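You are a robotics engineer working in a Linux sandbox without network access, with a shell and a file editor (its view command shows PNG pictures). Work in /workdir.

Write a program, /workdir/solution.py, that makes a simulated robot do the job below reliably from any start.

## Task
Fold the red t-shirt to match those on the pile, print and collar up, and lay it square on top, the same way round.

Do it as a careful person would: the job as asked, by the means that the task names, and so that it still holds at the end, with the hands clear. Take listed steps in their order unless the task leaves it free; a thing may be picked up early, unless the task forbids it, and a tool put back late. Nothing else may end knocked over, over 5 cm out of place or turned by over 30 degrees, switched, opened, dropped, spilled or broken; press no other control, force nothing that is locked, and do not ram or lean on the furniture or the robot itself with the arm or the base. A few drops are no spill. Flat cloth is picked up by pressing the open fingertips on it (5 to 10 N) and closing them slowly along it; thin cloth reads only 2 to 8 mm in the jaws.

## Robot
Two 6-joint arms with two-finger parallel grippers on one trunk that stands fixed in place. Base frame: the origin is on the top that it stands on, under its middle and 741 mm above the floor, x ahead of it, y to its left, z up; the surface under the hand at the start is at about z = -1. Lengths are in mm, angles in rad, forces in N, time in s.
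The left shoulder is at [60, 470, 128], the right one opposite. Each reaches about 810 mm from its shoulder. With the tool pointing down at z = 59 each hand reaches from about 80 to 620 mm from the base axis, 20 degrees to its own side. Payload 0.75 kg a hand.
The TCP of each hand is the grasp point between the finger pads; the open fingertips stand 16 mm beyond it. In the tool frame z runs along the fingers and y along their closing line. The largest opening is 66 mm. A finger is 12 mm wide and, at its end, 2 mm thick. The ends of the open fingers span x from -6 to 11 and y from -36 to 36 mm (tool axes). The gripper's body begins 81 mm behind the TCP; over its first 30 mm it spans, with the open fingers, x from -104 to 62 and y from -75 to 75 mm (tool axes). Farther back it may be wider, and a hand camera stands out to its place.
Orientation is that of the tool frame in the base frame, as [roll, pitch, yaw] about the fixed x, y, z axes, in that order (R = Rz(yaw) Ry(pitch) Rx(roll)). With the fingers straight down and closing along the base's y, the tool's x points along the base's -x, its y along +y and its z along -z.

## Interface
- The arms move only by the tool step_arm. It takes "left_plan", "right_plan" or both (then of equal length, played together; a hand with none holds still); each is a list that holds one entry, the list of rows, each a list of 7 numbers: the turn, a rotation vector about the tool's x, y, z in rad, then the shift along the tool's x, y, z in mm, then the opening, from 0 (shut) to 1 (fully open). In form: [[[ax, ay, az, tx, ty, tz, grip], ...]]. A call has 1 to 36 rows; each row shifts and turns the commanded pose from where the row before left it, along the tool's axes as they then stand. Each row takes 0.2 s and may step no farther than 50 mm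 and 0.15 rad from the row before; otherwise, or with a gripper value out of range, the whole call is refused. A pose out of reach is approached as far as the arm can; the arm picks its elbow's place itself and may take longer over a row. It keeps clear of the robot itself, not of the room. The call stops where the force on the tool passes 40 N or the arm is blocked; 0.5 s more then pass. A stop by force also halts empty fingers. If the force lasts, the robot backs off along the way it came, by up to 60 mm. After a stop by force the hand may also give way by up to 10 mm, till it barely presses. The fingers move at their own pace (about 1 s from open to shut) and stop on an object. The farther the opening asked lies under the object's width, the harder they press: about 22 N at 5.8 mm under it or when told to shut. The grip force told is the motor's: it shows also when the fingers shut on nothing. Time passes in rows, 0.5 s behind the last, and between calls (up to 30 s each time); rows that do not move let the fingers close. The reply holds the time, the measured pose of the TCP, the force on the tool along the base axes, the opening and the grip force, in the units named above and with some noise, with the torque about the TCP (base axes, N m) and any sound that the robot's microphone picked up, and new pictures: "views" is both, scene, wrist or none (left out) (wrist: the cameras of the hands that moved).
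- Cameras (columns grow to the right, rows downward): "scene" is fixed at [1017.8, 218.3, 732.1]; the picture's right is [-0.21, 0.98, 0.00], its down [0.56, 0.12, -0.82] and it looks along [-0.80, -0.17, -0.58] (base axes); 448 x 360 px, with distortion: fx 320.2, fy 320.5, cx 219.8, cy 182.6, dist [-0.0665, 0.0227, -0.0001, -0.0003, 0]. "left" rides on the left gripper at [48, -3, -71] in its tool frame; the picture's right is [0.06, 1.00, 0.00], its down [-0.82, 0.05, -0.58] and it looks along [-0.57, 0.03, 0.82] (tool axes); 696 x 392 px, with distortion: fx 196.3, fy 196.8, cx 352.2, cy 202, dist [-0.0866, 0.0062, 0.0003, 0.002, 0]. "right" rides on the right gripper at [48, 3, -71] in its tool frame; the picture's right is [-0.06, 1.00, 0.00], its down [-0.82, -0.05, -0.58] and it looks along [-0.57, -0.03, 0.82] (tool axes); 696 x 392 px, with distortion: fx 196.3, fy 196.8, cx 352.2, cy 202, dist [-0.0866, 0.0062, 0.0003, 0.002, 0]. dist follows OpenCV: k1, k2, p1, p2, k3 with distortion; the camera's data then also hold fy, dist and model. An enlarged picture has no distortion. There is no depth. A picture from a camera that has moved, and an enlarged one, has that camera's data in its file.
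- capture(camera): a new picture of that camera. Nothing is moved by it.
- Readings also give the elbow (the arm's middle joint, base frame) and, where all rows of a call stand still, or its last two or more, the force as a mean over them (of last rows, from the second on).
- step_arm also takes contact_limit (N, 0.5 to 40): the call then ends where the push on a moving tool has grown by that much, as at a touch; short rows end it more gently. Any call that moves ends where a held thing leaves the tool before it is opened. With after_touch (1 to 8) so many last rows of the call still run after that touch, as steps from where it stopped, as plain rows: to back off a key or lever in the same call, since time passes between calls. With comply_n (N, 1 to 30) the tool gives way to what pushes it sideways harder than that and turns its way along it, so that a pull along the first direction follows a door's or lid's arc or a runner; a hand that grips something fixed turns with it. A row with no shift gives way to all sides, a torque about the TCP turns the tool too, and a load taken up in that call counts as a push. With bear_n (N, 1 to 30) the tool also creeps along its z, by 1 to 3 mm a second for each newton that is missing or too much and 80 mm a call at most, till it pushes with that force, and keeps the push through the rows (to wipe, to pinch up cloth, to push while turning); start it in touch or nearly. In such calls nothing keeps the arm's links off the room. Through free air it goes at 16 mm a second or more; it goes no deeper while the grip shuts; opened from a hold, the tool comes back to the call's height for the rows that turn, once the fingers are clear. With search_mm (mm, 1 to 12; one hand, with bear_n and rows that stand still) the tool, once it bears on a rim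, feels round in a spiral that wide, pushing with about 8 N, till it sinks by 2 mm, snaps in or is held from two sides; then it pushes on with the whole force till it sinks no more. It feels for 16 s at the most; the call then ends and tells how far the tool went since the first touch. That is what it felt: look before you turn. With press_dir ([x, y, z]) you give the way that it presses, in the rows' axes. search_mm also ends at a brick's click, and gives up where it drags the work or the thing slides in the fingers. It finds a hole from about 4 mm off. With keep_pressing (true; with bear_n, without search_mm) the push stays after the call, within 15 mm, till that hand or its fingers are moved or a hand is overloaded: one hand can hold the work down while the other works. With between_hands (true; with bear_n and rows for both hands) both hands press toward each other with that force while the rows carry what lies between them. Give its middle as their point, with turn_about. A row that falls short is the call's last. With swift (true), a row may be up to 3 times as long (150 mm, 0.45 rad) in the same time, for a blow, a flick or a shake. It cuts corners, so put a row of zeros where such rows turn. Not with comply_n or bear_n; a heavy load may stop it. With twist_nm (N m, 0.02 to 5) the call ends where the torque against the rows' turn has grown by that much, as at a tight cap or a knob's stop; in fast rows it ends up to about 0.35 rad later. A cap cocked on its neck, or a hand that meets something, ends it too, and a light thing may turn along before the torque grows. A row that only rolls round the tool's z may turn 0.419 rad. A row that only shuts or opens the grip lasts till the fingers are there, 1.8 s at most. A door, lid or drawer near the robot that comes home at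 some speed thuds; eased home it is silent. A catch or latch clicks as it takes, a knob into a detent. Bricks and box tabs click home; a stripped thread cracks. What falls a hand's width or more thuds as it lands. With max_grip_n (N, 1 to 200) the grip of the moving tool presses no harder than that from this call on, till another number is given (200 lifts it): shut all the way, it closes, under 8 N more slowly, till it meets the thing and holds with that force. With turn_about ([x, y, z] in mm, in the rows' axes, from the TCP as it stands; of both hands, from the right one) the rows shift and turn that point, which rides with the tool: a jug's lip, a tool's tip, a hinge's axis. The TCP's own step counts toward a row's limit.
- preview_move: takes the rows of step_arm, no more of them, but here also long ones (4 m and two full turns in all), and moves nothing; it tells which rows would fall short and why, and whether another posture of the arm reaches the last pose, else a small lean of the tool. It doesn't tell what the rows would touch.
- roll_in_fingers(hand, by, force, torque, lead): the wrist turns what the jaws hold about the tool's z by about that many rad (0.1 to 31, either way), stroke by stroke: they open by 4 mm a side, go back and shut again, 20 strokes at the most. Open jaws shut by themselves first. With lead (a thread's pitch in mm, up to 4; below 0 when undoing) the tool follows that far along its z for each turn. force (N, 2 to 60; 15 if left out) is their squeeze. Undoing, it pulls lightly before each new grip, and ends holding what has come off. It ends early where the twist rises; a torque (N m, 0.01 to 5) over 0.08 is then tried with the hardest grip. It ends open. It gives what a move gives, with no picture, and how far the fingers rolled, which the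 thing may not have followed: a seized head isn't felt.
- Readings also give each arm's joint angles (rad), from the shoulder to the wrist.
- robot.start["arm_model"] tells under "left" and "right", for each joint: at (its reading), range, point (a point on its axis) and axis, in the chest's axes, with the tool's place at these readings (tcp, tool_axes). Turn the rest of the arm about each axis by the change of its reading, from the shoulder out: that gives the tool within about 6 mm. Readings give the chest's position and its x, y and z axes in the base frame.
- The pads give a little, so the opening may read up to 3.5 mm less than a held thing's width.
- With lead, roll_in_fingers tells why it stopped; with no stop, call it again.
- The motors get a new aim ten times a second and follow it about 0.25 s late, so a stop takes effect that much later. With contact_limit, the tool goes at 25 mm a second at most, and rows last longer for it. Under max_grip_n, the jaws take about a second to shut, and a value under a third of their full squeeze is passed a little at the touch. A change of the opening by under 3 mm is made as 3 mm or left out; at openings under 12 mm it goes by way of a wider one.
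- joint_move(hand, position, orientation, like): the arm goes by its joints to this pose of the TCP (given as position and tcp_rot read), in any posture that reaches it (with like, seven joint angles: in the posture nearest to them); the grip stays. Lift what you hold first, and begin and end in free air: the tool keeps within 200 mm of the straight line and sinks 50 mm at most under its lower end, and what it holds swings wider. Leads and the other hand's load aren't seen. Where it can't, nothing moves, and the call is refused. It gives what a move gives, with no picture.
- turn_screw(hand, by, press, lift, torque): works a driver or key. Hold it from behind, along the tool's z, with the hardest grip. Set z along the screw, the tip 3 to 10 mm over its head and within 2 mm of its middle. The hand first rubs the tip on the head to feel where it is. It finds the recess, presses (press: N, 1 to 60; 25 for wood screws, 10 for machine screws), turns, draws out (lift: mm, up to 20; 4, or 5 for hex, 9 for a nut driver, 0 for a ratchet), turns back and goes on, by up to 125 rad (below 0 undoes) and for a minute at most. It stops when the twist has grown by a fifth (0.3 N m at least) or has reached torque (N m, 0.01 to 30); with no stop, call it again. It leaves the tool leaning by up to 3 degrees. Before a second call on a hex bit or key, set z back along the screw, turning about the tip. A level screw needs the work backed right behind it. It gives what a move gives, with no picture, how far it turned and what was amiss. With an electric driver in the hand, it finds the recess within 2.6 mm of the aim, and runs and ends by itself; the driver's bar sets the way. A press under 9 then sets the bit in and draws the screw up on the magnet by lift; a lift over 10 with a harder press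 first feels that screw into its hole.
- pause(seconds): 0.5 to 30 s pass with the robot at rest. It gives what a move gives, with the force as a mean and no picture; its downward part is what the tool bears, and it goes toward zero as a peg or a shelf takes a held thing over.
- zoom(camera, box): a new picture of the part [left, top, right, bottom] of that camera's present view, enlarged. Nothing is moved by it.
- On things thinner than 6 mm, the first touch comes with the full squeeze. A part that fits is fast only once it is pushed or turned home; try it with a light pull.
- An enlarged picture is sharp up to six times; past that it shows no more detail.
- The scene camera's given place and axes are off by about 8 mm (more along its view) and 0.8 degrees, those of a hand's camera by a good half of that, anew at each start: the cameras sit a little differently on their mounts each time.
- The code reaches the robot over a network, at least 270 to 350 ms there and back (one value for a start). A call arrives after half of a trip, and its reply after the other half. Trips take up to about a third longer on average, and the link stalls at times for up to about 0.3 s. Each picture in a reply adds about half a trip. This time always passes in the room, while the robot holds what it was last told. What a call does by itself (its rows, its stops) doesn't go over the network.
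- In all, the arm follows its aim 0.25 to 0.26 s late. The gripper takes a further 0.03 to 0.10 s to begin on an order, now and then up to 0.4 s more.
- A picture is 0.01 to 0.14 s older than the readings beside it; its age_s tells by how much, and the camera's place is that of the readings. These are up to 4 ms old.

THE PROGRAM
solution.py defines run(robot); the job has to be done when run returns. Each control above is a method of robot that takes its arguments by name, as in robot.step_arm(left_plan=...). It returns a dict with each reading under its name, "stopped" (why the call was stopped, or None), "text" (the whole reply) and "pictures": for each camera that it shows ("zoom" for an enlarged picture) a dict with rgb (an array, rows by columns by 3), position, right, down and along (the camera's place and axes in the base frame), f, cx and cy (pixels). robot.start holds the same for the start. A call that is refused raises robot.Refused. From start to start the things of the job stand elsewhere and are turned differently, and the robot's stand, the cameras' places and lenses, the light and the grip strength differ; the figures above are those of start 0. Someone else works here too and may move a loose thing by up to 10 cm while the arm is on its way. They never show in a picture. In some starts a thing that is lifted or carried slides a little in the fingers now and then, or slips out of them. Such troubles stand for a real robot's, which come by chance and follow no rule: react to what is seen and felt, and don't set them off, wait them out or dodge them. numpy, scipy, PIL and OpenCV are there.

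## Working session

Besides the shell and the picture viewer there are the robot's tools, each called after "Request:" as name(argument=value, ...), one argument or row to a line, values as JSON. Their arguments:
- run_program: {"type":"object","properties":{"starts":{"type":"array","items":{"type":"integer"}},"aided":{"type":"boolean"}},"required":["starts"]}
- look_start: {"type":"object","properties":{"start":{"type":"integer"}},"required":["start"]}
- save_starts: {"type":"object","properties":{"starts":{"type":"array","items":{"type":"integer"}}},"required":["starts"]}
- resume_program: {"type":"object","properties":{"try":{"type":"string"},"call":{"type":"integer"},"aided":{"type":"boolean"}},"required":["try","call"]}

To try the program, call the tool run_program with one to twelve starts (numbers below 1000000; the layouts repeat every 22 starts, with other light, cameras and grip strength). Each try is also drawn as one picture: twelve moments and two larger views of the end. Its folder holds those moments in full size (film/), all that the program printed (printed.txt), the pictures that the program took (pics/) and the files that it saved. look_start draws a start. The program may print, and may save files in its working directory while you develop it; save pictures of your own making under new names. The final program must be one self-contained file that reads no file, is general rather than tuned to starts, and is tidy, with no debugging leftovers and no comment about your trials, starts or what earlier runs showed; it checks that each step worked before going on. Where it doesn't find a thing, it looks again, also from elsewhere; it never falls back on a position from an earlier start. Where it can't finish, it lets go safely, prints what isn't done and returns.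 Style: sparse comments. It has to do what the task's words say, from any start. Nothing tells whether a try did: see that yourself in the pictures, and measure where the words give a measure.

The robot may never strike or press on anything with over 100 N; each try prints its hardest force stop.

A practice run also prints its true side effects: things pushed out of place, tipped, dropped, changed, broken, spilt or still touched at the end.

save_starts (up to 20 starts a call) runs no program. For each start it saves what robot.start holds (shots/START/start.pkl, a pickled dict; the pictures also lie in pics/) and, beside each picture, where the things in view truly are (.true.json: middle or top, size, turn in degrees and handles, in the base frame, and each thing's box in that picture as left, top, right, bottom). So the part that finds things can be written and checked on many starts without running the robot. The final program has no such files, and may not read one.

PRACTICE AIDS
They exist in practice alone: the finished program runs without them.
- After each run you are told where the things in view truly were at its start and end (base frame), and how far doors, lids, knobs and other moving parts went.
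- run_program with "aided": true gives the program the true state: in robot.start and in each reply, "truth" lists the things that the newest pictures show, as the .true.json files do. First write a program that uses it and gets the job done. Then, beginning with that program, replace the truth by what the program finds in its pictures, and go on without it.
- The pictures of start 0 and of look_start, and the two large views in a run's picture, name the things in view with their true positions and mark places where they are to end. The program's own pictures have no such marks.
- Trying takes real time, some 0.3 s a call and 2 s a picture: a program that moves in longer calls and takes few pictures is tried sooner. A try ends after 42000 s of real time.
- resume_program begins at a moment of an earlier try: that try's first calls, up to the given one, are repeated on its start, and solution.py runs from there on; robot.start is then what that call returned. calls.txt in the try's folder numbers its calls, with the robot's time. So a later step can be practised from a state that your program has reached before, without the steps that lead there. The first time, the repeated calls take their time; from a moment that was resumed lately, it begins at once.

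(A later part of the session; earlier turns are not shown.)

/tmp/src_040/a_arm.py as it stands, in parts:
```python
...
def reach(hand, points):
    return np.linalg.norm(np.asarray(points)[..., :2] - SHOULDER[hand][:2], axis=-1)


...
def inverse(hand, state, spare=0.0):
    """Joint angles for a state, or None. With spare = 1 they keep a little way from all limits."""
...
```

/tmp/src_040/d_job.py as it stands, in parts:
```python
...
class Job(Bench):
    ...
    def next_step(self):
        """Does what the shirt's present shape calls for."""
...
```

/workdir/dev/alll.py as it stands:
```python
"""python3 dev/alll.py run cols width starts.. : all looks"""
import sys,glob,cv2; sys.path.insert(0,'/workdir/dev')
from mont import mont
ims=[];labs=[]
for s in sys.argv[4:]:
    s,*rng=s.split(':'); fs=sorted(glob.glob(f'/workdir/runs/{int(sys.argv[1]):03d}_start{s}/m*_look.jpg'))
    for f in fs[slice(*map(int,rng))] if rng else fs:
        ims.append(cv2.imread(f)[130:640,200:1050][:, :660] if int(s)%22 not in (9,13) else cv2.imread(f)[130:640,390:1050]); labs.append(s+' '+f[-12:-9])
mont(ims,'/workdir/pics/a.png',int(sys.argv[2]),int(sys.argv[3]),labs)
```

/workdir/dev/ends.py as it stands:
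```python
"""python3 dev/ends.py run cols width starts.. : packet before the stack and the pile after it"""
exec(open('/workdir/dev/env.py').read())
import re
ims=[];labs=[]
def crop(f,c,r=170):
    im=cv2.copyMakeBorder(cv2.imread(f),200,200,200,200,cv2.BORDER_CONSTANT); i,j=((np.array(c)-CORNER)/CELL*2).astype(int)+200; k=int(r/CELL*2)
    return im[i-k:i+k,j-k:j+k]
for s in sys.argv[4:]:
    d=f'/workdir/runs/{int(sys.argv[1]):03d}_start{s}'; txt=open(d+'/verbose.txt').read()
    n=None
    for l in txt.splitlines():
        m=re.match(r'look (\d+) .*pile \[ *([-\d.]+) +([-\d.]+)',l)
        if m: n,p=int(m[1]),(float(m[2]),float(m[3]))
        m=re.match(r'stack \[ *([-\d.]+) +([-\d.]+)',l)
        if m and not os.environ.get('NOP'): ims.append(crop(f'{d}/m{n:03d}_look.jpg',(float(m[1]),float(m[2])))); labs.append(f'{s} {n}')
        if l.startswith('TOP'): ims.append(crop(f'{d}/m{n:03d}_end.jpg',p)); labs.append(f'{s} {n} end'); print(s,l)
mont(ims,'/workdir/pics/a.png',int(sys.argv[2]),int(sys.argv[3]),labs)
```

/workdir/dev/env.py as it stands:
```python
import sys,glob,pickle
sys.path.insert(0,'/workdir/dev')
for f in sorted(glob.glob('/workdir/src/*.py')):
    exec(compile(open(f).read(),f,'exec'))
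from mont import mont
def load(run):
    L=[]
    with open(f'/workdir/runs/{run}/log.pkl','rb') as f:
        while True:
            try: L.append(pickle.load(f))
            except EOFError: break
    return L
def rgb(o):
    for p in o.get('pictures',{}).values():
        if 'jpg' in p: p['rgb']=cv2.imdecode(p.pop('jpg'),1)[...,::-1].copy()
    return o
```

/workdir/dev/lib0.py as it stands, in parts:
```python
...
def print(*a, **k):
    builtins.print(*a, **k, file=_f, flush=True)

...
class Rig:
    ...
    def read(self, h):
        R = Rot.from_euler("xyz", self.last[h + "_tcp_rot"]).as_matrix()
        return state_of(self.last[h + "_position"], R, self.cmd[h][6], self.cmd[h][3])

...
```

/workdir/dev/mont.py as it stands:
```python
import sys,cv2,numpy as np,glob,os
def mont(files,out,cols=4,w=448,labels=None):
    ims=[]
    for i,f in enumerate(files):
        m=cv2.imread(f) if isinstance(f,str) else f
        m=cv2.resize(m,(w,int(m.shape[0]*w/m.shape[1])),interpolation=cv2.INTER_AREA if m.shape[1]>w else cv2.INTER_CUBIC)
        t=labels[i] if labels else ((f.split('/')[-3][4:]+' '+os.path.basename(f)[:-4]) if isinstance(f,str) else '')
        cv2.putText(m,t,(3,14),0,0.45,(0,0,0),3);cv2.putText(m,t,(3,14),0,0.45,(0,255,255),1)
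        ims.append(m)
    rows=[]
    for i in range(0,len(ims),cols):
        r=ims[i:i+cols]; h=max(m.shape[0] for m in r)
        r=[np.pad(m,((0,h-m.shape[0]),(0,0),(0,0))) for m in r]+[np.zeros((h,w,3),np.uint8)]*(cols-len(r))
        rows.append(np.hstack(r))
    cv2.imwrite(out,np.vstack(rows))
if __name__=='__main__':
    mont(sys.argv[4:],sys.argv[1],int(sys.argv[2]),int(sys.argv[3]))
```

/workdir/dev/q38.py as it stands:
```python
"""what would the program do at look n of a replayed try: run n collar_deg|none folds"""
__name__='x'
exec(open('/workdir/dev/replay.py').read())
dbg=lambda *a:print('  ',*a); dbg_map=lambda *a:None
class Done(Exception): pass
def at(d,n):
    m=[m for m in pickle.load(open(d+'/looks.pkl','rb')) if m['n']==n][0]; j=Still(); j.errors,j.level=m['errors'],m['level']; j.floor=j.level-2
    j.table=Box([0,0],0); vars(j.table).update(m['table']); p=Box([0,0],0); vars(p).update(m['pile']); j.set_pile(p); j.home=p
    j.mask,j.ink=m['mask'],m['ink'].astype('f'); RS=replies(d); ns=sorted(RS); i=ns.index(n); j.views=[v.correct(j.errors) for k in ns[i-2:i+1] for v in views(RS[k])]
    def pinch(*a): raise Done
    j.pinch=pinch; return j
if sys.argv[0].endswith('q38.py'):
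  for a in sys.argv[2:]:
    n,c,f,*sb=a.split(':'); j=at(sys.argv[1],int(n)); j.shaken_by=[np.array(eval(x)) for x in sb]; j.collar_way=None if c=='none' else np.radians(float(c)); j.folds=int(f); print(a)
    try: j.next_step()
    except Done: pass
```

Request:
run_program(
  starts=[2244,2245,2246,2247,2248,2249,2250,2251,2252,2253,2254],
)

```text
start 2244: the program ran to its end; ended at 334 s after 82 calls; force stops 0; side effects: none; picture: runs/040_start2244/film.png
truly, at the start (base frame, mm): red t-shirt middle [428.0, -251.0, 26.0], its own corners (two of the hem, then the upper outer ends) [[504.0, -277.0, -2.0], [441.0, -223.0, 1.0], [446.0, -166.0, -3.0], [477.0, -344.0, -3.0]], the middle of its top edge [331.0, -220.0, 5.0], 18% lying open; folded red t-shirt middle [290.0, 248.0, 27.0], turned 80.0 degrees; folded red t-shirt middle [281.0, 252.0, 6.0], turned 77.0 degrees
truly, at the end (base frame, mm): red t-shirt middle [296.0, 245.0, 50.0], its own corners (two of the hem, then the upper outer ends) [[222.0, 201.0, 45.0], [247.0, 323.0, 51.0], [213.0, 249.0, 46.0], [254.0, 208.0, 47.0]], the middle of its top edge [167.0, 263.0, 32.0], 32% lying open; folded red t-shirt middle [290.0, 248.0, 27.0], turned 80.0 degrees; folded red t-shirt middle [281.0, 252.0, 6.0], turned 77.0 degrees
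The shirt lies folded on the pile.

start 2245: the program ran to its end; ended at 380 s after 99 calls; force stops 0; side effects: none; picture: runs/040_start2245/film.png
truly, at the start (base frame, mm): red t-shirt middle [323.0, -238.0, 27.0], its own corners (two of the hem, then the upper outer ends) [[398.0, -266.0, -2.0], [337.0, -210.0, 1.0], [344.0, -154.0, -2.0], [369.0, -332.0, -2.0]], the middle of its top edge [227.0, -203.0, 6.0], 18% lying open; folded red t-shirt middle [181.0, 214.0, 28.0], turned 102.0 degrees; folded red t-shirt middle [170.0, 204.0, 7.0], turned 99.0 degrees
truly, at the end (base frame, mm): red t-shirt middle [196.0, 223.0, 52.0], its own corners (two of the hem, then the upper outer ends) [[125.0, 157.0, 46.0], [121.0, 279.0, 44.0], [133.0, 190.0, 55.0], [182.0, 200.0, 43.0]], the middle of its top edge [77.0, 192.0, 40.0], 29% lying open; folded red t-shirt middle [190.0, 230.0, 28.0], turned 101.0 degrees; folded red t-shirt middle [180.0, 220.0, 7.0], turned 98.0 degrees
The shirt lies folded on the pile.

start 2246: the program ran to its end; ended at 377 s after 100 calls; force stops 0; side effects: none; picture: runs/040_start2246/film.png
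truly, at the start (base frame, mm): red t-shirt middle [293.0, -13.0, 21.0], its own corners (two of the hem, then the upper outer ends) [[359.0, -59.0, -7.0], [313.0, 10.0, -4.0], [334.0, 63.0, -8.0], [314.0, -116.0, -8.0]], the middle of its top edge [208.0, 44.0, 0.0], 18% lying open; folded red t-shirt middle [367.0, 448.0, 22.0], turned 106.0 degrees; folded red t-shirt middle [357.0, 437.0, 1.0], turned 103.0 degrees
truly, at the end (base frame, mm): red t-shirt middle [365.0, 449.0, 44.0], its own corners (two of the hem, then the upper outer ends) [[314.0, 376.0, 37.0], [295.0, 526.0, 37.0], [321.0, 499.0, 40.0], [361.0, 388.0, 47.0]], the middle of its top edge [232.0, 431.0, 23.0], 33% lying open; folded red t-shirt middle [360.0, 446.0, 22.0], turned 102.0 degrees; folded red t-shirt middle [351.0, 442.0, 1.0], turned 100.0 degrees
The shirt lies folded on the pile.

start 2247: the program ran to its end; ended at 377 s after 100 calls; force stops 0; side effects: none; picture: runs/040_start2247/film.png
truly, at the start (base frame, mm): red t-shirt middle [319.0, -258.0, 27.0], its own corners (two of the hem, then the upper outer ends) [[399.0, -271.0, -1.0], [328.0, -229.0, 2.0], [323.0, -172.0, -2.0], [383.0, -342.0, -2.0]], the middle of its top edge [219.0, -244.0, 6.0], 18% lying open; folded red t-shirt middle [402.0, 345.0, 28.0], turned 113.0 degrees; folded red t-shirt middle [394.0, 337.0, 7.0], turned 111.0 degrees
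truly, at the end (base frame, mm): red t-shirt middle [418.0, 349.0, 52.0], its own corners (two of the hem, then the upper outer ends) [[366.0, 266.0, 48.0], [334.0, 386.0, 46.0], [336.0, 310.0, 45.0], [431.0, 303.0, 47.0]], the middle of its top edge [298.0, 310.0, 32.0], 30% lying open; folded red t-shirt middle [418.0, 346.0, 28.0], turned 109.0 degrees; folded red t-shirt middle [405.0, 340.0, 7.0], turned 106.0 degrees
The shirt lies folded on the pile.

start 2248: the program ran to its end; ended at 418 s after 106 calls; force stops 1, the hardest at 40 N; side effects: none; picture: runs/040_start2248/film.png
truly, at the start (base frame, mm): red t-shirt middle [364.0, -283.0, 27.0], its own corners (two of the hem, then the upper outer ends) [[437.0, -317.0, -1.0], [380.0, -256.0, 2.0], [391.0, -201.0, -2.0], [403.0, -380.0, -2.0]], the middle of its top edge [271.0, -241.0, 6.0], 18% lying open; folded red t-shirt middle [322.0, 112.0, 28.0], turned 86.0 degrees; folded red t-shirt middle [312.0, 115.0, 7.0], turned 83.0 degrees
truly, at the end (base frame, mm): red t-shirt middle [331.0, 107.0, 51.0], its own corners (two of the hem, then the upper outer ends) [[267.0, 36.0, 47.0], [265.0, 156.0, 43.0], [261.0, 77.0, 40.0], [291.0, 91.0, 49.0]], the middle of its top edge [204.0, 120.0, 40.0], 31% lying open
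Setback: a move ended early: stopped in row 15 (right hand): the force on the tool passed its limit at 40 N (the readings are from after the stop); the commanded pose is now the measured one.
The shirt lies folded on the pile.

start 2249: the program ran to its end; ended at 458 s after 123 calls; force stops 0; side effects: none; picture: runs/040_start2249/film.png
truly, at the start (base frame, mm): red t-shirt middle [278.0, -218.0, 21.0], its own corners (two of the hem, then the upper outer ends) [[357.0, -202.0, -8.0], [275.0, -187.0, -5.0], [251.0, -136.0, -8.0], [367.0, -274.0, -8.0]], the middle of its top edge [178.0, -240.0, 0.0], 18% lying open; folded red t-shirt middle [262.0, 222.0, 22.0], turned 97.0 degrees; folded red t-shirt middle [250.0, 214.0, 1.0], turned 95.0 degrees
truly, at the end (base frame, mm): red t-shirt middle [291.0, 209.0, 47.0], its own corners (two of the hem, then the upper outer ends) [[194.0, 170.0, 42.0], [210.0, 270.0, 43.0], [223.0, 169.0, 46.0], [353.0, 173.0, 47.0]], the middle of its top edge [161.0, 195.0, 33.0], 28% lying open; folded red t-shirt middle [278.0, 232.0, 22.0], turned 97.0 degrees; folded red t-shirt middle [267.0, 224.0, 1.0], turned 94.0 degrees
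The shirt lies folded on the pile.

start 2250: the program ran to its end; ended at 379 s after 99 calls; force stops 0; side effects: none; picture: runs/040_start2250/film.png
truly, at the start (base frame, mm): red t-shirt middle [352.0, -207.0, 23.0], its own corners (two of the hem, then the upper outer ends) [[432.0, -218.0, -5.0], [360.0, -177.0, -2.0], [354.0, -121.0, -6.0], [418.0, -289.0, -6.0]], the middle of its top edge [251.0, -195.0, 2.0], 18% lying open; folded red t-shirt middle [243.0, 210.0, 24.0], turned 118.0 degrees; folded red t-shirt middle [236.0, 201.0, 3.0], turned 116.0 degrees
truly, at the end (base frame, mm): red t-shirt middle [262.0, 221.0, 47.0], its own corners (two of the hem, then the upper outer ends) [[210.0, 133.0, 40.0], [166.0, 282.0, 49.0], [206.0, 185.0, 51.0], [297.0, 163.0, 46.0]], the middle of its top edge [150.0, 170.0, 36.0], 31% lying open; folded red t-shirt middle [258.0, 224.0, 24.0], turned 111.0 degrees; folded red t-shirt middle [250.0, 213.0, 3.0], turned 109.0 degrees
The shirt lies folded on the pile.

start 2251: the program ran to its end; ended at 393 s after 104 calls; force stops 0; side effects: none; picture: runs/040_start2251/film.png
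truly, at the start (base frame, mm): red t-shirt middle [287.0, -250.0, 24.0], its own corners (two of the hem, then the upper outer ends) [[351.0, -298.0, -4.0], [308.0, -227.0, -1.0], [331.0, -175.0, -4.0], [304.0, -353.0, -4.0]], the middle of its top edge [205.0, -189.0, 4.0], 18% lying open; folded red t-shirt middle [306.0, 176.0, 26.0], turned 107.0 degrees; folded red t-shirt middle [296.0, 164.0, 5.0], turned 105.0 degrees
truly, at the end (base frame, mm): red t-shirt middle [317.0, 170.0, 50.0], its own corners (two of the hem, then the upper outer ends) [[263.0, 98.0, 45.0], [231.0, 201.0, 47.0], [263.0, 145.0, 47.0], [312.0, 133.0, 45.0]], the middle of its top edge [199.0, 121.0, 36.0], 29% lying open; folded red t-shirt middle [310.0, 171.0, 26.0], turned 110.0 degrees; folded red t-shirt middle [300.0, 164.0, 5.0], turned 106.0 degrees
The shirt lies folded on the pile.

start 2252: the program ran to its end; ended at 381 s after 99 calls; force stops 0; side effects: none; picture: runs/040_start2252/film.png
truly, at the start (base frame, mm): red t-shirt middle [250.0, -8.0, 28.0], its own corners (two of the hem, then the upper outer ends) [[327.0, -29.0, 0.0], [261.0, 21.0, 3.0], [263.0, 78.0, -1.0], [304.0, -98.0, -1.0]], the middle of its top edge [151.0, 18.0, 7.0], 18% lying open; folded red t-shirt middle [367.0, 366.0, 29.0], turned 66.0 degrees; folded red t-shirt middle [357.0, 366.0, 8.0], turned 64.0 degrees
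truly, at the end (base frame, mm): red t-shirt middle [376.0, 365.0, 52.0], its own corners (two of the hem, then the upper outer ends) [[287.0, 343.0, 48.0], [329.0, 430.0, 52.0], [392.0, 385.0, 46.0], [311.0, 306.0, 48.0]], the middle of its top edge [251.0, 420.0, 30.0], 32% lying open; folded red t-shirt middle [367.0, 369.0, 29.0], turned 65.0 degrees; folded red t-shirt middle [359.0, 372.0, 8.0], turned 64.0 degrees
The shirt lies folded on the pile.

start 2253: the program ran to its end; ended at 366 s after 92 calls; force stops 0; side effects: none; picture: runs/040_start2253/film.png
truly, at the start (base frame, mm): red t-shirt middle [117.0, 153.0, 24.0], its own corners (two of the hem, then the upper outer ends) [[39.0, 171.0, -4.0], [107.0, 124.0, -1.0], [108.0, 67.0, -5.0], [59.0, 241.0, -5.0]], the middle of its top edge [217.0, 132.0, 3.0], 18% lying open; folded red t-shirt middle [219.0, -259.0, 25.0], turned -104.0 degrees; folded red t-shirt middle [229.0, -260.0, 4.0], turned -106.0 degrees
truly, at the end (base frame, mm): red t-shirt middle [208.0, -269.0, 49.0], its own corners (two of the hem, then the upper outer ends) [[296.0, -235.0, 44.0], [248.0, -382.0, 39.0], [184.0, -338.0, 54.0], [270.0, -275.0, 39.0]], the middle of its top edge [333.0, -315.0, 34.0], 30% lying open; folded red t-shirt middle [219.0, -259.0, 25.0], turned -104.0 degrees; folded red t-shirt middle [229.0, -260.0, 4.0], turned -106.0 degrees
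The shirt lies folded on the pile.

start 2254: the program ran to its end; ended at 386 s after 99 calls; force stops 0; side effects: none; picture: runs/040_start2254/film.png
truly, at the start (base frame, mm): red t-shirt middle [341.0, 15.0, 30.0], its own corners (two of the hem, then the upper outer ends) [[421.0, 6.0, 1.0], [348.0, 45.0, 4.0], [341.0, 101.0, 1.0], [409.0, -65.0, 1.0]], the middle of its top edge [240.0, 25.0, 9.0], 17% lying open; folded red t-shirt middle [311.0, 380.0, 31.0], turned 103.0 degrees; folded red t-shirt middle [301.0, 367.0, 10.0], turned 100.0 degrees
truly, at the end (base frame, mm): red t-shirt middle [327.0, 376.0, 54.0], its own corners (two of the hem, then the upper outer ends) [[266.0, 312.0, 49.0], [271.0, 445.0, 48.0], [259.0, 365.0, 42.0], [328.0, 269.0, 53.0]], the middle of its top edge [195.0, 351.0, 37.0], 31% lying open; folded red t-shirt middle [318.0, 376.0, 31.0], turned 96.0 degrees; folded red t-shirt middle [307.0, 374.0, 10.0], turned 95.0 degrees
The shirt lies folded on the pile.
```

```bash
cd /workdir; python3 dev/replay.py runs/040_start224[4-9] & python3 dev/replay.py runs/040_start225*; wait; NOP=1 python3 dev/ends.py 40 4 400 2244 2245 2246 2247 2248 2249 2250 2251 2252 2253 2254
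```

```text
2244 TOP [ 1. -2.] 217 235 2 60 [ 1. 40.] [18.  8.  9.  7.]
2245 TOP [-3. -0.] 209 237 -1 64 [-10.  38.] [4. 4. 6. 8.]
2246 TOP [-3.  8.] 222 249 -2 66 [-7. 62.] [ 9. 10. -2. 12.]
2247 TOP [ 0. -3.] 220 225 1 64 [10. 44.] [ 8. 10.  5.  6.]
2248 TOP [-7. -5.] 226 231 0 62 [15. 41.] [22.  8.  9. 11.]
2249 TOP [-15.  -4.] 219 227 -3 62 [-9. 30.] [27. -7.  6.  1.]
2250 TOP [-5. -1.] 225 231 -1 64 [-10.  38.] [14.  4.  4.  6.]
2251 TOP [-5. -5.] 206 227 -3 66 [-8. 35.] [ 7.  1.  7. -2.]
2252 TOP [ 2. -3.] 229 240 4 62 [ 1. 37.] [18. 13.  9. 11.]
2253 TOP [11. -6.] 221 225 2 60 [ 2. 28.] [-1. 25.  8. -1.]
2254 TOP [ 2. -9.] 213 226 0 64 [ 3. 42.] [ 4. 11. 13.  8.]
```

View /workdir/pics/a.png

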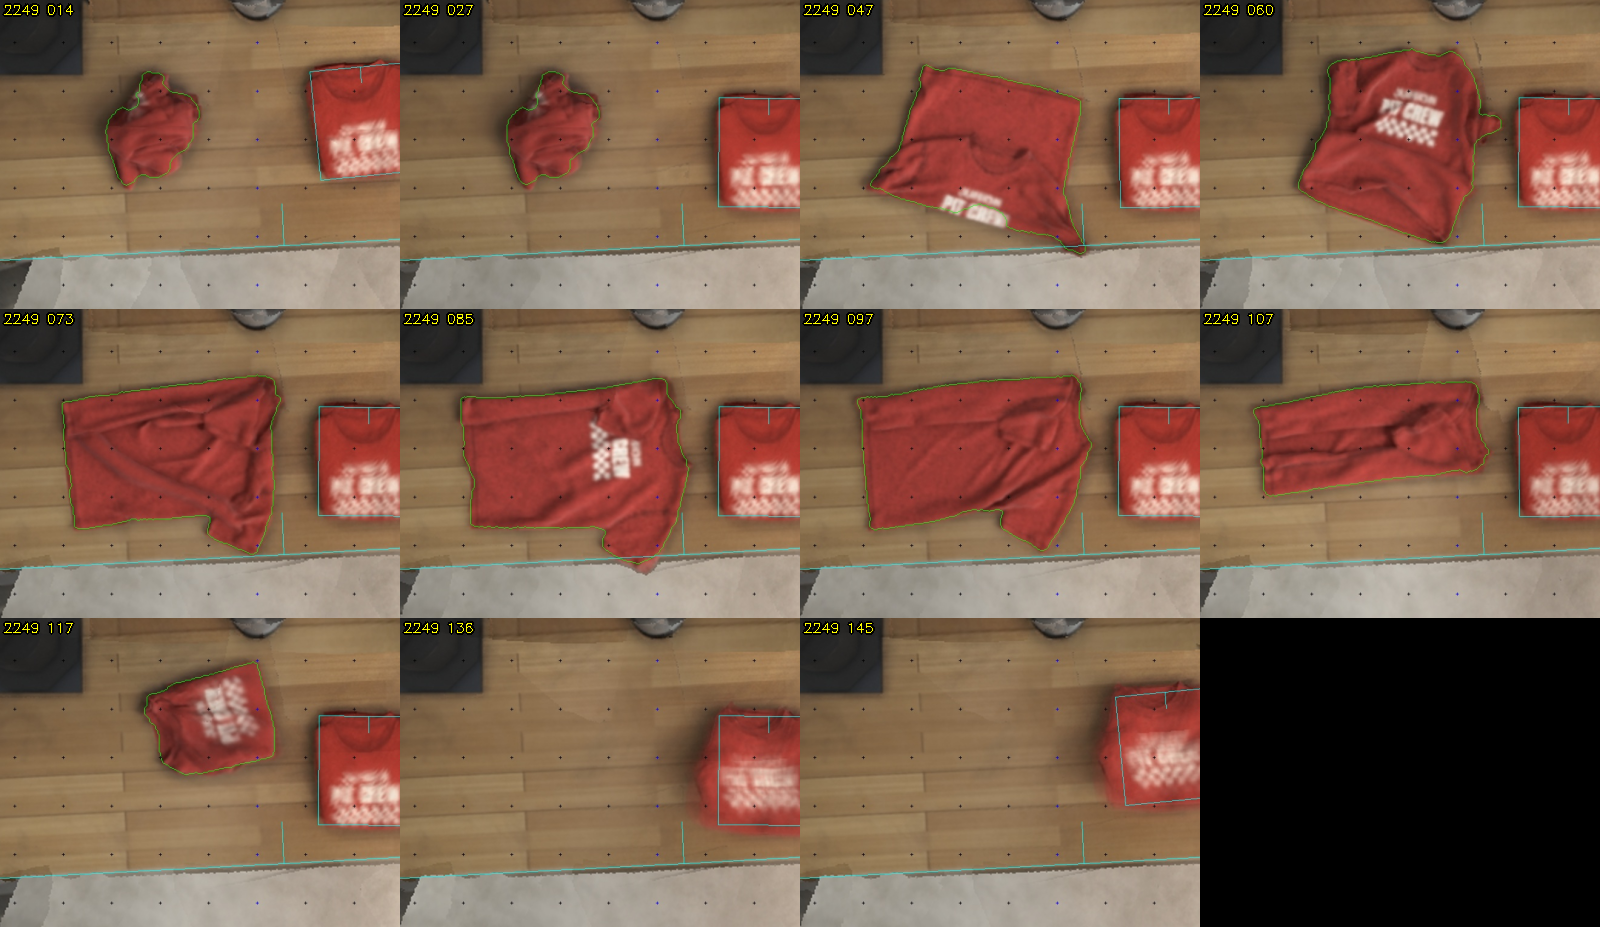

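```bash
cd /workdir; cat runs/040_start2249/verbose.txt; grep -n "stopped" runs/040_start2248/calls.txt | cut -c1-300; tail -32 runs/040_start2248/calls.txt | cut -c1-200; cat runs/040_start2248/verbose.txt; python3 dev/alll.py 40 4 400 2249
```

```text
look 14 area 28487.5 pile [261. 222.] -174 207 225
look 27 area 28475.0 pile [326. 229.] -180 205 224
look 47 area 104837.5 pile [326. 230.] -179 204 225
look 60 area 113262.5 pile [326. 229.] -180 205 225
look 73 area 125668.75 pile [326. 229.] -180 205 224
look 85 area 133706.25 pile [326. 229.] -180 205 224
look 97 area 131350.0 pile [326. 229.] -180 205 224
look 107 area 87593.75 pile [326. 229.] -179 206 225
look 117 area 45925.0 pile [326. 229.] -180 205 225
look 136 area 0.0 pile [326. 229.] -180 205 225
TOP [-15.  -4.] 219 227 -3 62 [-9. 30.] [27. -7.  6.  1.]
look 145 area 0.0 pile [276. 232.] -174 205 225
75 299.4 s step_arm
76 305.1 s step_arm
77 308.0 s step_arm
78 312.9 s step_arm
79 315.3 s step_arm
80 320.0 s step_arm
81 329.9 s step_arm
82 334.5 s step_arm
83 336.7 s step_arm
84 338.6 s step_arm
85 342.2 s step_arm
86 348.6 s step_arm
87 351.7 s step_arm
88 354.2 s step_arm
89 356.0 s step_arm
90 359.0 s step_arm
91 364.5 s step_arm
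92 366.8 s step_arm
93 371.4 s step_arm
94 376.2 s step_arm
95 378.2 s step_arm
96 380.2 s step_arm
97 386.6 s step_arm
98 387.7 s preview_move
99 393.4 s step_arm
100 396.7 s step_arm
101 399.1 s step_arm
102 403.8 s step_arm
103 408.5 s step_arm
104 410.4 s step_arm
105 412.4 s step_arm
106 417.8 s step_arm
look 14 area 27425.0 pile [315. 112.] 175 205 217
look 27 area 26781.25 pile [318. 225.] 174 205 219
look 35 area 26168.75 pile [322. 259.] 174 204 215
look 55 area 107481.25 pile [320. 259.] 175 206 221
look 68 area 116775.0 pile [320. 259.] 175 207 222
look 80 area 124237.5 pile [320. 260.] 175 204 221
look 90 area 88706.25 pile [320. 259.] 175 205 223
look 103 area 50400.0 pile [320. 260.] 175 204 222
look 118 area 0.0 pile [320. 260.] 175 204 222
TOP [-7. -5.] 226 231 0 62 [15. 41.] [22.  8.  9. 11.]
look 127 area 0.0 pile [317. 114.] 178 204 222
```

View /workdir/pics/a.png

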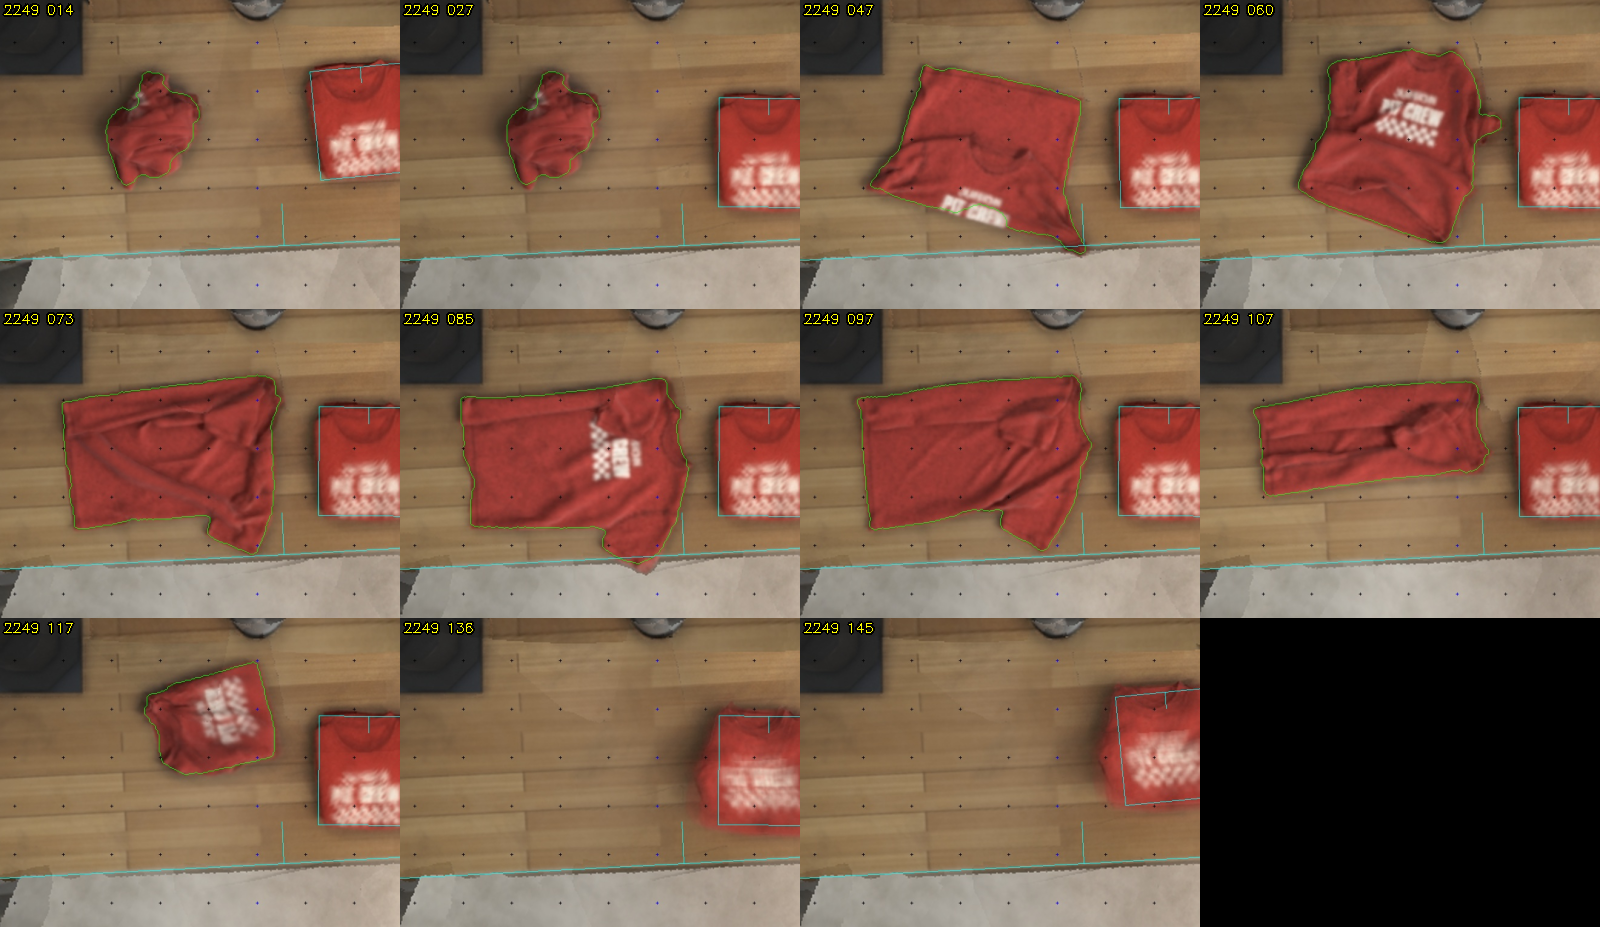

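View /workdir/runs/040_start2249/film.png

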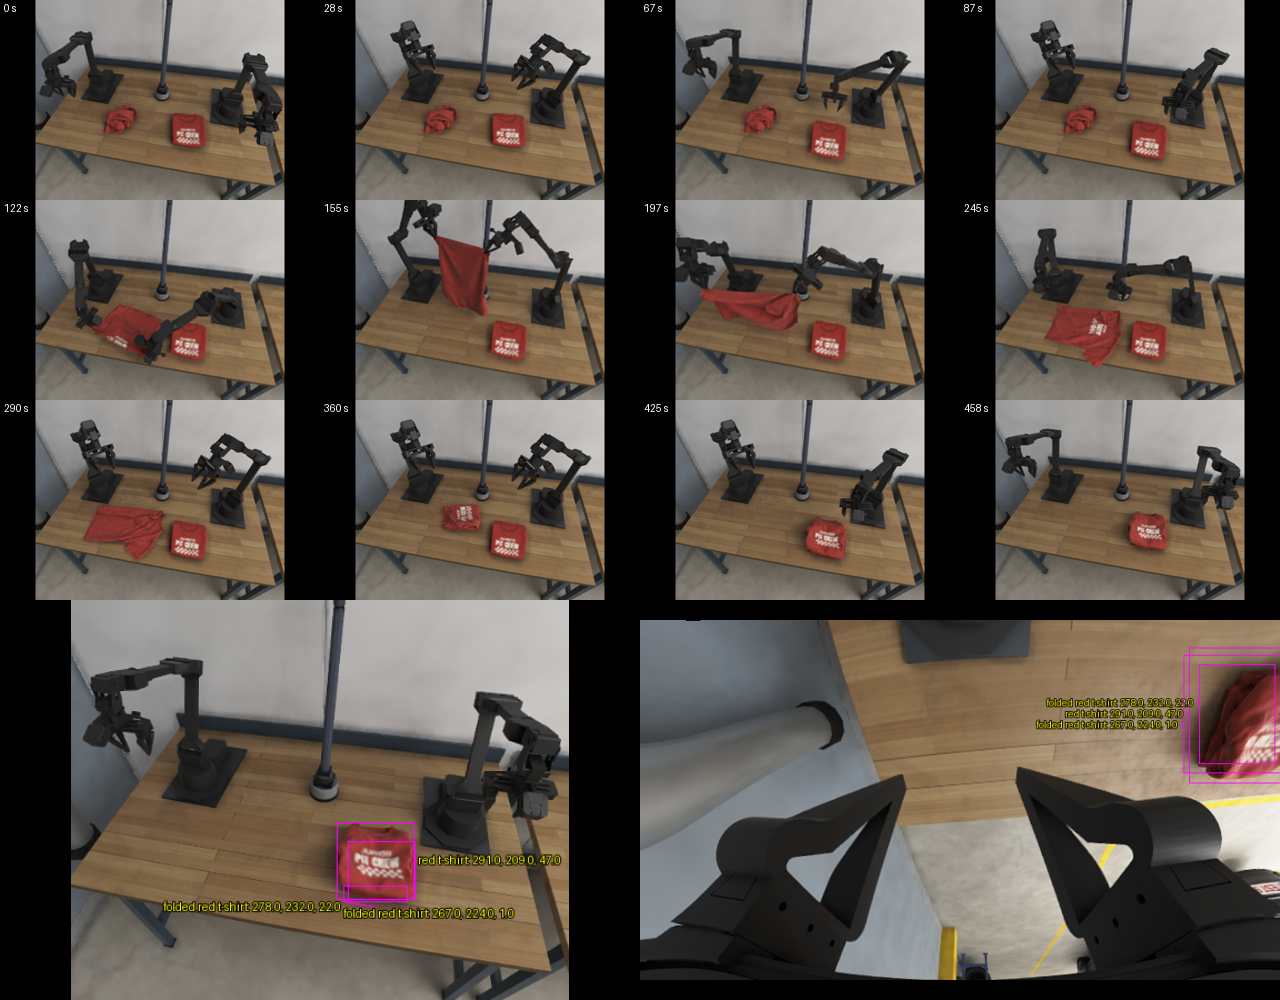

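```bash
cd /workdir && sed -n 1,32p runs/040_start2248/calls.txt | tr '\n' ';'; ls runs/040_start2248/pics | sed -n 20,50p | tr '\n' ' '; cat > dev/q45.py <<'E'
exec(open('/workdir/dev/q38.py').read())
j=at('runs/040_start2248',14)
def trav(goal,**k): print(goal); raise Done
j.arms.travel=trav
op=j.pushing
last=[]
def pushing(p):
    r=op(p); last.append(r); return r
j.pushing=pushing
try: j.next_step()
except Done: pass
for s in last[-2]:
    for h,v in s.items(): print(h,v.round(2),round(reach(h,v)),inverse(h,v).round(2))
E
python3 dev/q45.py; python3 - <<'E'
import cv2,numpy as np,glob
d='/workdir/runs/040_start2248/'
fs=sorted(glob.glob(d+'pics/*scene.png'))[1:5]; print(fs)
ims=[cv2.resize(cv2.imread(f),(600,482)) for f in fs]
cv2.imwrite('/workdir/pics/a.png',np.vstack([np.hstack(ims[:2]),np.hstack(ims[2:])]))
E
```

```text
1 1.5 s step_arm;2 4.1 s step_arm;3 6.8 s step_arm;4 9.2 s step_arm;5 13.0 s step_arm;6 15.6 s step_arm;7 17.9 s step_arm;8 20.9 s step_arm;9 22.8 s step_arm;10 25.1 s step_arm;11 29.8 s step_arm;12 45.2 s step_arm;13 53.8 s step_arm;14 55.3 s step_arm;15 60.2 s step_arm;16 61.4 s preview_move;17 65.3 s step_arm;18 69.5 s step_arm;19 71.9 s step_arm;20 76.5 s step_arm;21 85.3 s step_arm;22 86.4 s preview_move;23 90.9 s step_arm;24 94.5 s step_arm;25 96.8 s step_arm;26 101.3 s step_arm;27 106.1 s step_arm;28 108.2 s step_arm;29 110.2 s step_arm;30 120.2 s step_arm;31 122.4 s step_arm;32 124.4 s step_arm;005_left.png 005_right.json 005_right.png 006_left.json 006_left.png 006_right.json 006_right.png 008_left.json 008_left.png 008_right.json 008_right.png 009_left.json 009_left.png 009_right.json 009_right.png 010_left.json 010_left.png 010_right.json 010_right.png 012_left.json 012_left.png 012_right.json 012_right.png 013_left.json 013_left.png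 013_right.json 013_right.png 014_left.json 014_left.png 014_right.json 014_right.png    shove {'right': array([326.55102498,   4.21920378,   2.24181167,  -1.66612068,   0.05710803,   0.59727604,   1.        ])} 160 11 [300. 261.] 180.0
{'left': array([260., 480., 290.,   0.,   0.,   0.,   1.]), 'right': array([321.31612216, -50.53110026,  84.24181167,  -1.66612068,   0.05710803,   0.59727604,   1.        ])}
right [321.32 -50.53  84.24  -1.67   0.06   0.6    1.  ] 494 [0.87 0.23 1.84 0.57 0.64 2.15]
right [322.27 -40.58   2.24  -1.67   0.06   0.6    1.  ] 503 [0.89 0.41 1.89 0.8  0.45 1.89]
right [326.55   4.22   2.24  -1.67   0.06   0.6    1.  ] 544 [0.95 0.5  1.72 0.67 0.48 2.08]
right [326.73  41.95   2.24  -1.64   0.04   0.6    1.  ] 577 [0.99 0.59 1.56 0.58 0.53 2.19]
right [325.96  79.67   2.24  -1.62   0.03   0.6    1.  ] 611 [1.02 0.69 1.38 0.5  0.6  2.29]
right [324.25 117.37   2.24  -1.59   0.01   0.6    1.  ] 644 [1.06 0.8  1.16 0.43 0.69 2.38]
right [321.59 155.     2.24  -1.57  -0.     0.6    1.  ] 678 [1.09 0.94 0.89 0.37 0.8  2.47]
right [321.69 135.     8.24  -1.57  -0.     0.6    1.  ] 659 [1.07 0.85 1.04 0.41 0.75 2.41]
right [321.73 125.    84.24  -1.57  -0.     0.6    1.  ] 650 [1.06 0.73 1.   0.36 0.9  2.48]
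['/workdir/runs/040_start2248/pics/014_scene.png', '/workdir/runs/040_start2248/pics/020_scene.png', '/workdir/runs/040_start2248/pics/027_scene.png', '/workdir/runs/040_start2248/pics/028_scene.png']
```

View /workdir/pics/a.png

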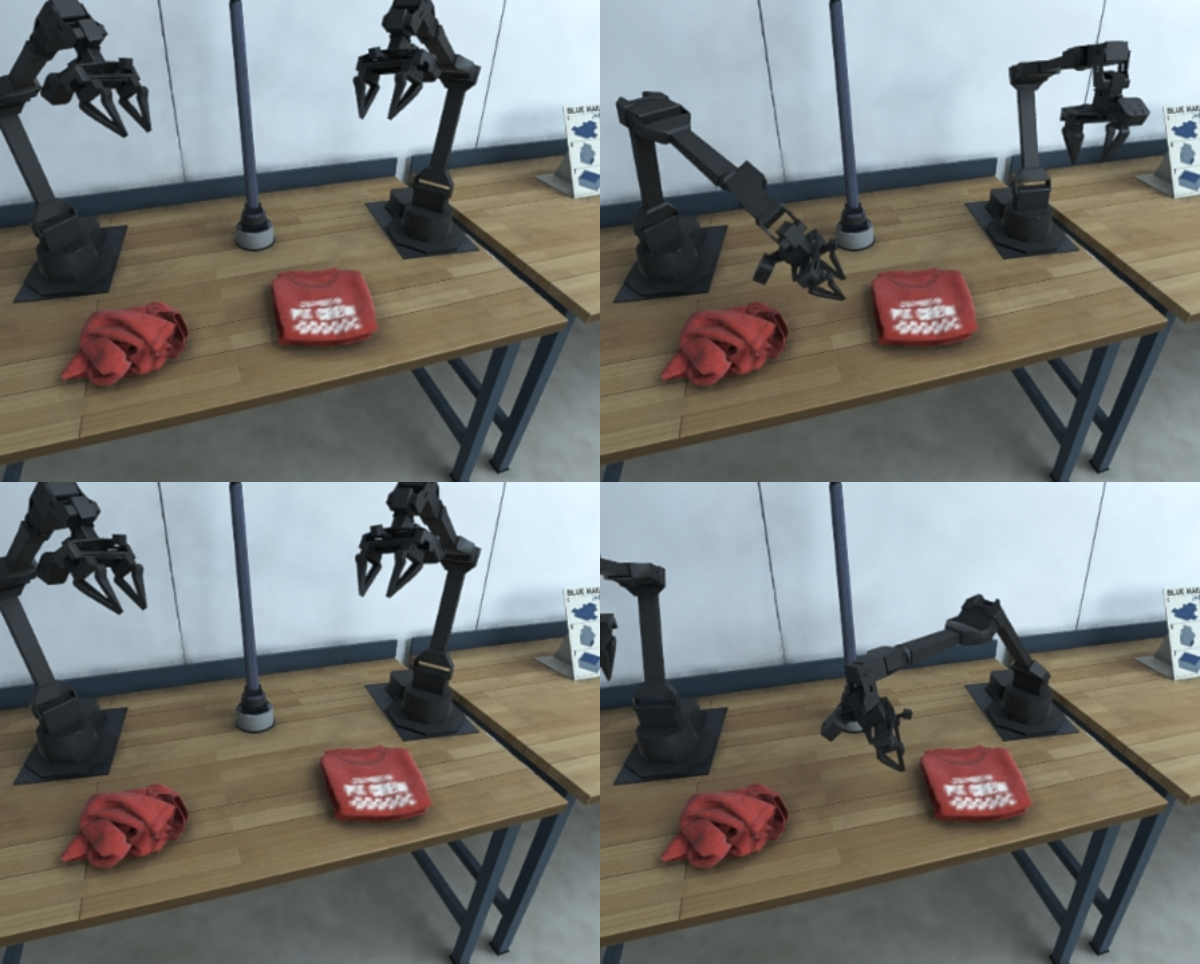

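```bash
cd /workdir && ls runs/040_start2249 runs/040_start2249/film | tr '\n' ' '; python3 - <<'E'
import re,glob,numpy as np
rows=[]
for f in sorted(glob.glob('runs/0[34][0-9]_*/verbose.txt')):
    if not f[5:8] in('030','031','032','033','039','040'): continue
    t=open(f).read(); T=re.findall(r'^TOP (.*)',t,re.M)
    if not T: continue
    v=np.array(re.findall(r'-?\d+\.?\d*',T[-1]),float)
    before=t[:t.rindex('TOP')]; p=re.findall(r'pile \[ *([-\d.]+) +([-\d.]+)\] ([-\d.]+)',before)[-1]; p=np.array(p,float)
    rows.append((f[5:18],p,v))
    print(f[5:8],f[14:18],p.astype(int),v.astype(int))
V=np.array([r[2] for r in rows if r[1][1]>0]); print(V.mean(0).round(1),V.std(0).round(1),len(V))
V=np.array([r[2] for r in rows if r[1][1]<0]); print(V.mean(0).round(1),V.std(0).round(1),len(V))
E
```

```text
runs/040_start2249: calls.txt film film.png looks.pkl m014_look.jpg m027_look.jpg m047_look.jpg m060_look.jpg m073_look.jpg m085_look.jpg m097_look.jpg m107_look.jpg m117_look.jpg m136_end.jpg m136_look.jpg m145_look.jpg pics printed.txt solution.py verbose.txt  runs/040_start2249/film: 00_0s.png 01_28s.png 02_67s.png 03_87s.png 04_122s.png 05_155s.png 06_197s.png 07_245s.png 08_290s.png 09_360s.png 10_425s.png 11_458s.png 030 1004 [263 234 163] [ -3  -3 220 226   3  64   3  45  11   8   4   5]
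030 1005 [378 261 173] [ -6   2 245 226   0  60   9  37   4  -3  -1   5]
030 1006 [335 250 156] [  1  -8 213 214   6  68   3  26  11  10   3  -2]
030 1007 [312 266 157] [  1  -1 230 240   4  56  17  46  18  19   8  12]
030 1009 [ 272  228 -167] [ -1  -5 206 236  -2  64  -4  37   4   4   9   6]
030 990/ [290 250 169] [  4  -1 208 181   1  78  16  38  -2   5 -18  -2]
030 992/ [ 370  230 -179] [  2   0 213 240   2  70  10  54   1   9   6   6]
030 998/ [328 259 157] [ -1  -7 228 228   4  64   2  26  14  13   7   2]
030 999/ [ 208 -264  -14] [  7 -11 220 225  -1  68  -3  15   0  15  10 -10]
031 1101 [ 280 -286   15] [  2   1 212 226  -2  66 -13  34   1   8   3   6]
031 1113 [ 326 -254   -4] [  5 -14 207 214  -1  68 -10  21  -1   8   9 -17]
031 1157 [ 332 -255    2] [  0 -15 207 223   4  70   1  30   4   5  12   5]
031 1307 [ 212 -263  -15] [  6  -7 233 237   3  62   1  35  12  28  11   2]
031 1329 [ 211 -262  -15] [  8  -5 216 225   2  64  -3  23  -3  22   6  -1]
031 1982 [ 376  247 -196] [ -8 -12 232 230  -4  62  -7  48  20   9  20   2]
031 1985 [ 324  228 -181] [ -3   4 212 207   1  70  -7  41   8   2 -11   5]
031 1993 [ 326 -257   -5] [  0  -8 211 239   4  62  -5  25  18   3  14   5]
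031 1995 [293 261 171] [  1  -5 232 226   3  62  10  39  19  17   7  12]
031 1996 [336 260 156] [-10  -2 209 214   4  68  -7  36  12  -4  -2  -1]
031 2000 [273 243 168] [  1  -2 212 234  -1  64  10  43   1  12   6   7]
032 2200 [277 260 168] [ -8   5 217 217   3  68  18  21  13   4  -8  10]
032 2201 [ 315  225 -184] [ -7   2 219 226   0  64   1  46  15   0   0   6]
032 2202 [ 363  451 -167] [  8 -12 220 247 -10  64  26  35  11  16  25   0]
032 2203 [ 412  222 -193] [-10  -7 226 239  -3  60   2  36  18   9  15   2]
032 2204 [321 265 175] [ -6  -9 222 208   6  72  -9  44  17   7   2  -1]
032 2205 [ 309  228 -182] [ -1  -4 218 225   1  60   4  43  10   5   6   6]
032 2206 [ 322  242 -169] [  1  -4 227 227  -3  64   8  29   9  17   9   3]
032 2207 [ 346  235 -184] [ -3  -1 223 235   1  60   2  47  16   7   5   9]
032 2208 [323 256 157] [ -5  -1 240 231   0  60   2  42  24  16   4  10]
032 2209 [ 213 -263  -13] [  1  -3 241 237   2  58 -14  30  15  26  10   6]
032 2210 [ 346  230 -175] [  2  -6 230 229   2  64  20  51  18  15  11   4]
033 2211 [323 451 181] [ -3  -7 230 242  -9  62   2  28  14  20  22   6]
033 2212 [ 233 -262   -4] [  2 -10 214 217   0  68   6  32   0   6   5 -13]
033 2213 [ 156 -245  -35] [-29 -35 210 229   0  62 -26   1  31 -22  38 -27]
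033 2214 [263 216 164] [ -8  -1 218 220  -4  62 -11  42  17   2   2   6]
033 2215 [394 467 177] [ 17  -2 227 237  -1  66  14  33   1  25   7   5]
033 2216 [332 251 156] [ -4  -4 209 225   3  66 -12  37  10  -1   4   6]
033 2217 [309 259 157] [ -4  -1 230 233   4  62  -2  34  20   9   5  11]
033 2218 [ 307  233 -172] [ -6  -4 213 222   1  64   2  38  11   4   3  -3]
033 2220 [278 229 166] [ -5  -6 224 238   1  60   0  39  16  11  14   7]
033 2221 [ 329  251 -190] [ -3  -7 216 244   0  62  -4  29   9   6  16   8]
039 2222 [289 250 169] [-14   1 209 218   2  66   1  39  20 -11  -4   2]
039 2223 [ 303  226 -181] [ -1  -3 239 233   0  62  25  34  22  17  10   6]
039 2224 [ 381  230 -187] [  3  -2 206 235   0  72  15  30  -4   9   7   4]
039 2228 [ 188  259 -154] [  1  -1 223 247   0  62  -7  48   6  27  10  19]
039 2230 [323 254 158] [ -4  -6 220 235   6  60   7  33  23   9   9   7]
039 2231 [ 180 -197    8] [  6   2 213 217  -8  72  29  57   3  14  -6  12]
039 2235 [ 317 -212   -2] [ -3 -20 204 205   1  74 -11  35   9  -2  12 -25]
039 2236 [268 246 156] [ -6  -7 210 223   2  66  12  33  10  -3   6   0]
039 2240 [ 310  233 -174] [ -5  -4 221 214  -1  66  15  39  14  13  -1  -1]
039 2241 [ 269  230 -170] [ -6  -6 209 225   1  64  -1  39  10   4   7   8]
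039 2243 [ 330  250 -188] [  4  -2 201 224  -4  74 -14  41  -5   7   1   3]
040 2244 [289 251 169] [  1  -2 217 235   2  60   1  40  18   8   9   7]
040 2245 [ 317  225 -183] [ -3   0 209 237  -1  64 -10  38   4   4   6   8]
040 2246 [ 371  448 -168] [ -3   8 222 249  -2  66  -7  62   9  10  -2  12]
040 2247 [ 414  215 -193] [  0  -3 220 225   1  64  10  44   8  10   5   6]
040 2248 [320 260 175] [ -7  -5 226 231   0  62  15  41  22   8   9  11]
040 2249 [ 326  229 -180] [-15  -4 219 227  -3  62  -9  30  27  -7   6   1]
040 2250 [ 332  244 -171] [ -5  -1 225 231  -1  64 -10  38  14   4   4   6]
040 2251 [ 288  272 -185] [ -5  -5 206 227  -3  66  -8  35   7   1   7  -2]
040 2252 [325 259 158] [  2  -3 229 240   4  62   1  37  18  13   9  11]
040 2253 [ 211 -262  -15] [ 11  -6 221 225   2  60   2  28  -1  25   8  -1]
040 2254 [ 335  232 -176] [  2  -9 213 226   0  64   3  42   4  11  13   8]
[ -2.6  -3.3 219.9 228.6   0.3  64.3   3.1  38.7  11.9   8.1   5.8   5.4] [ 5.3  3.9  9.6 11.7  3.2  4.   9.9  7.4  7.4  7.5  7.4  4.5] 50
[  1.2 -10.1 216.1 224.5   0.5  65.7  -3.5  28.2   6.8  10.5  10.2  -4.5] [ 9.5  9.3 10.2  9.4  3.1  4.6 12.5 12.3  9.5 13.2  9.4 12.2] 13
```

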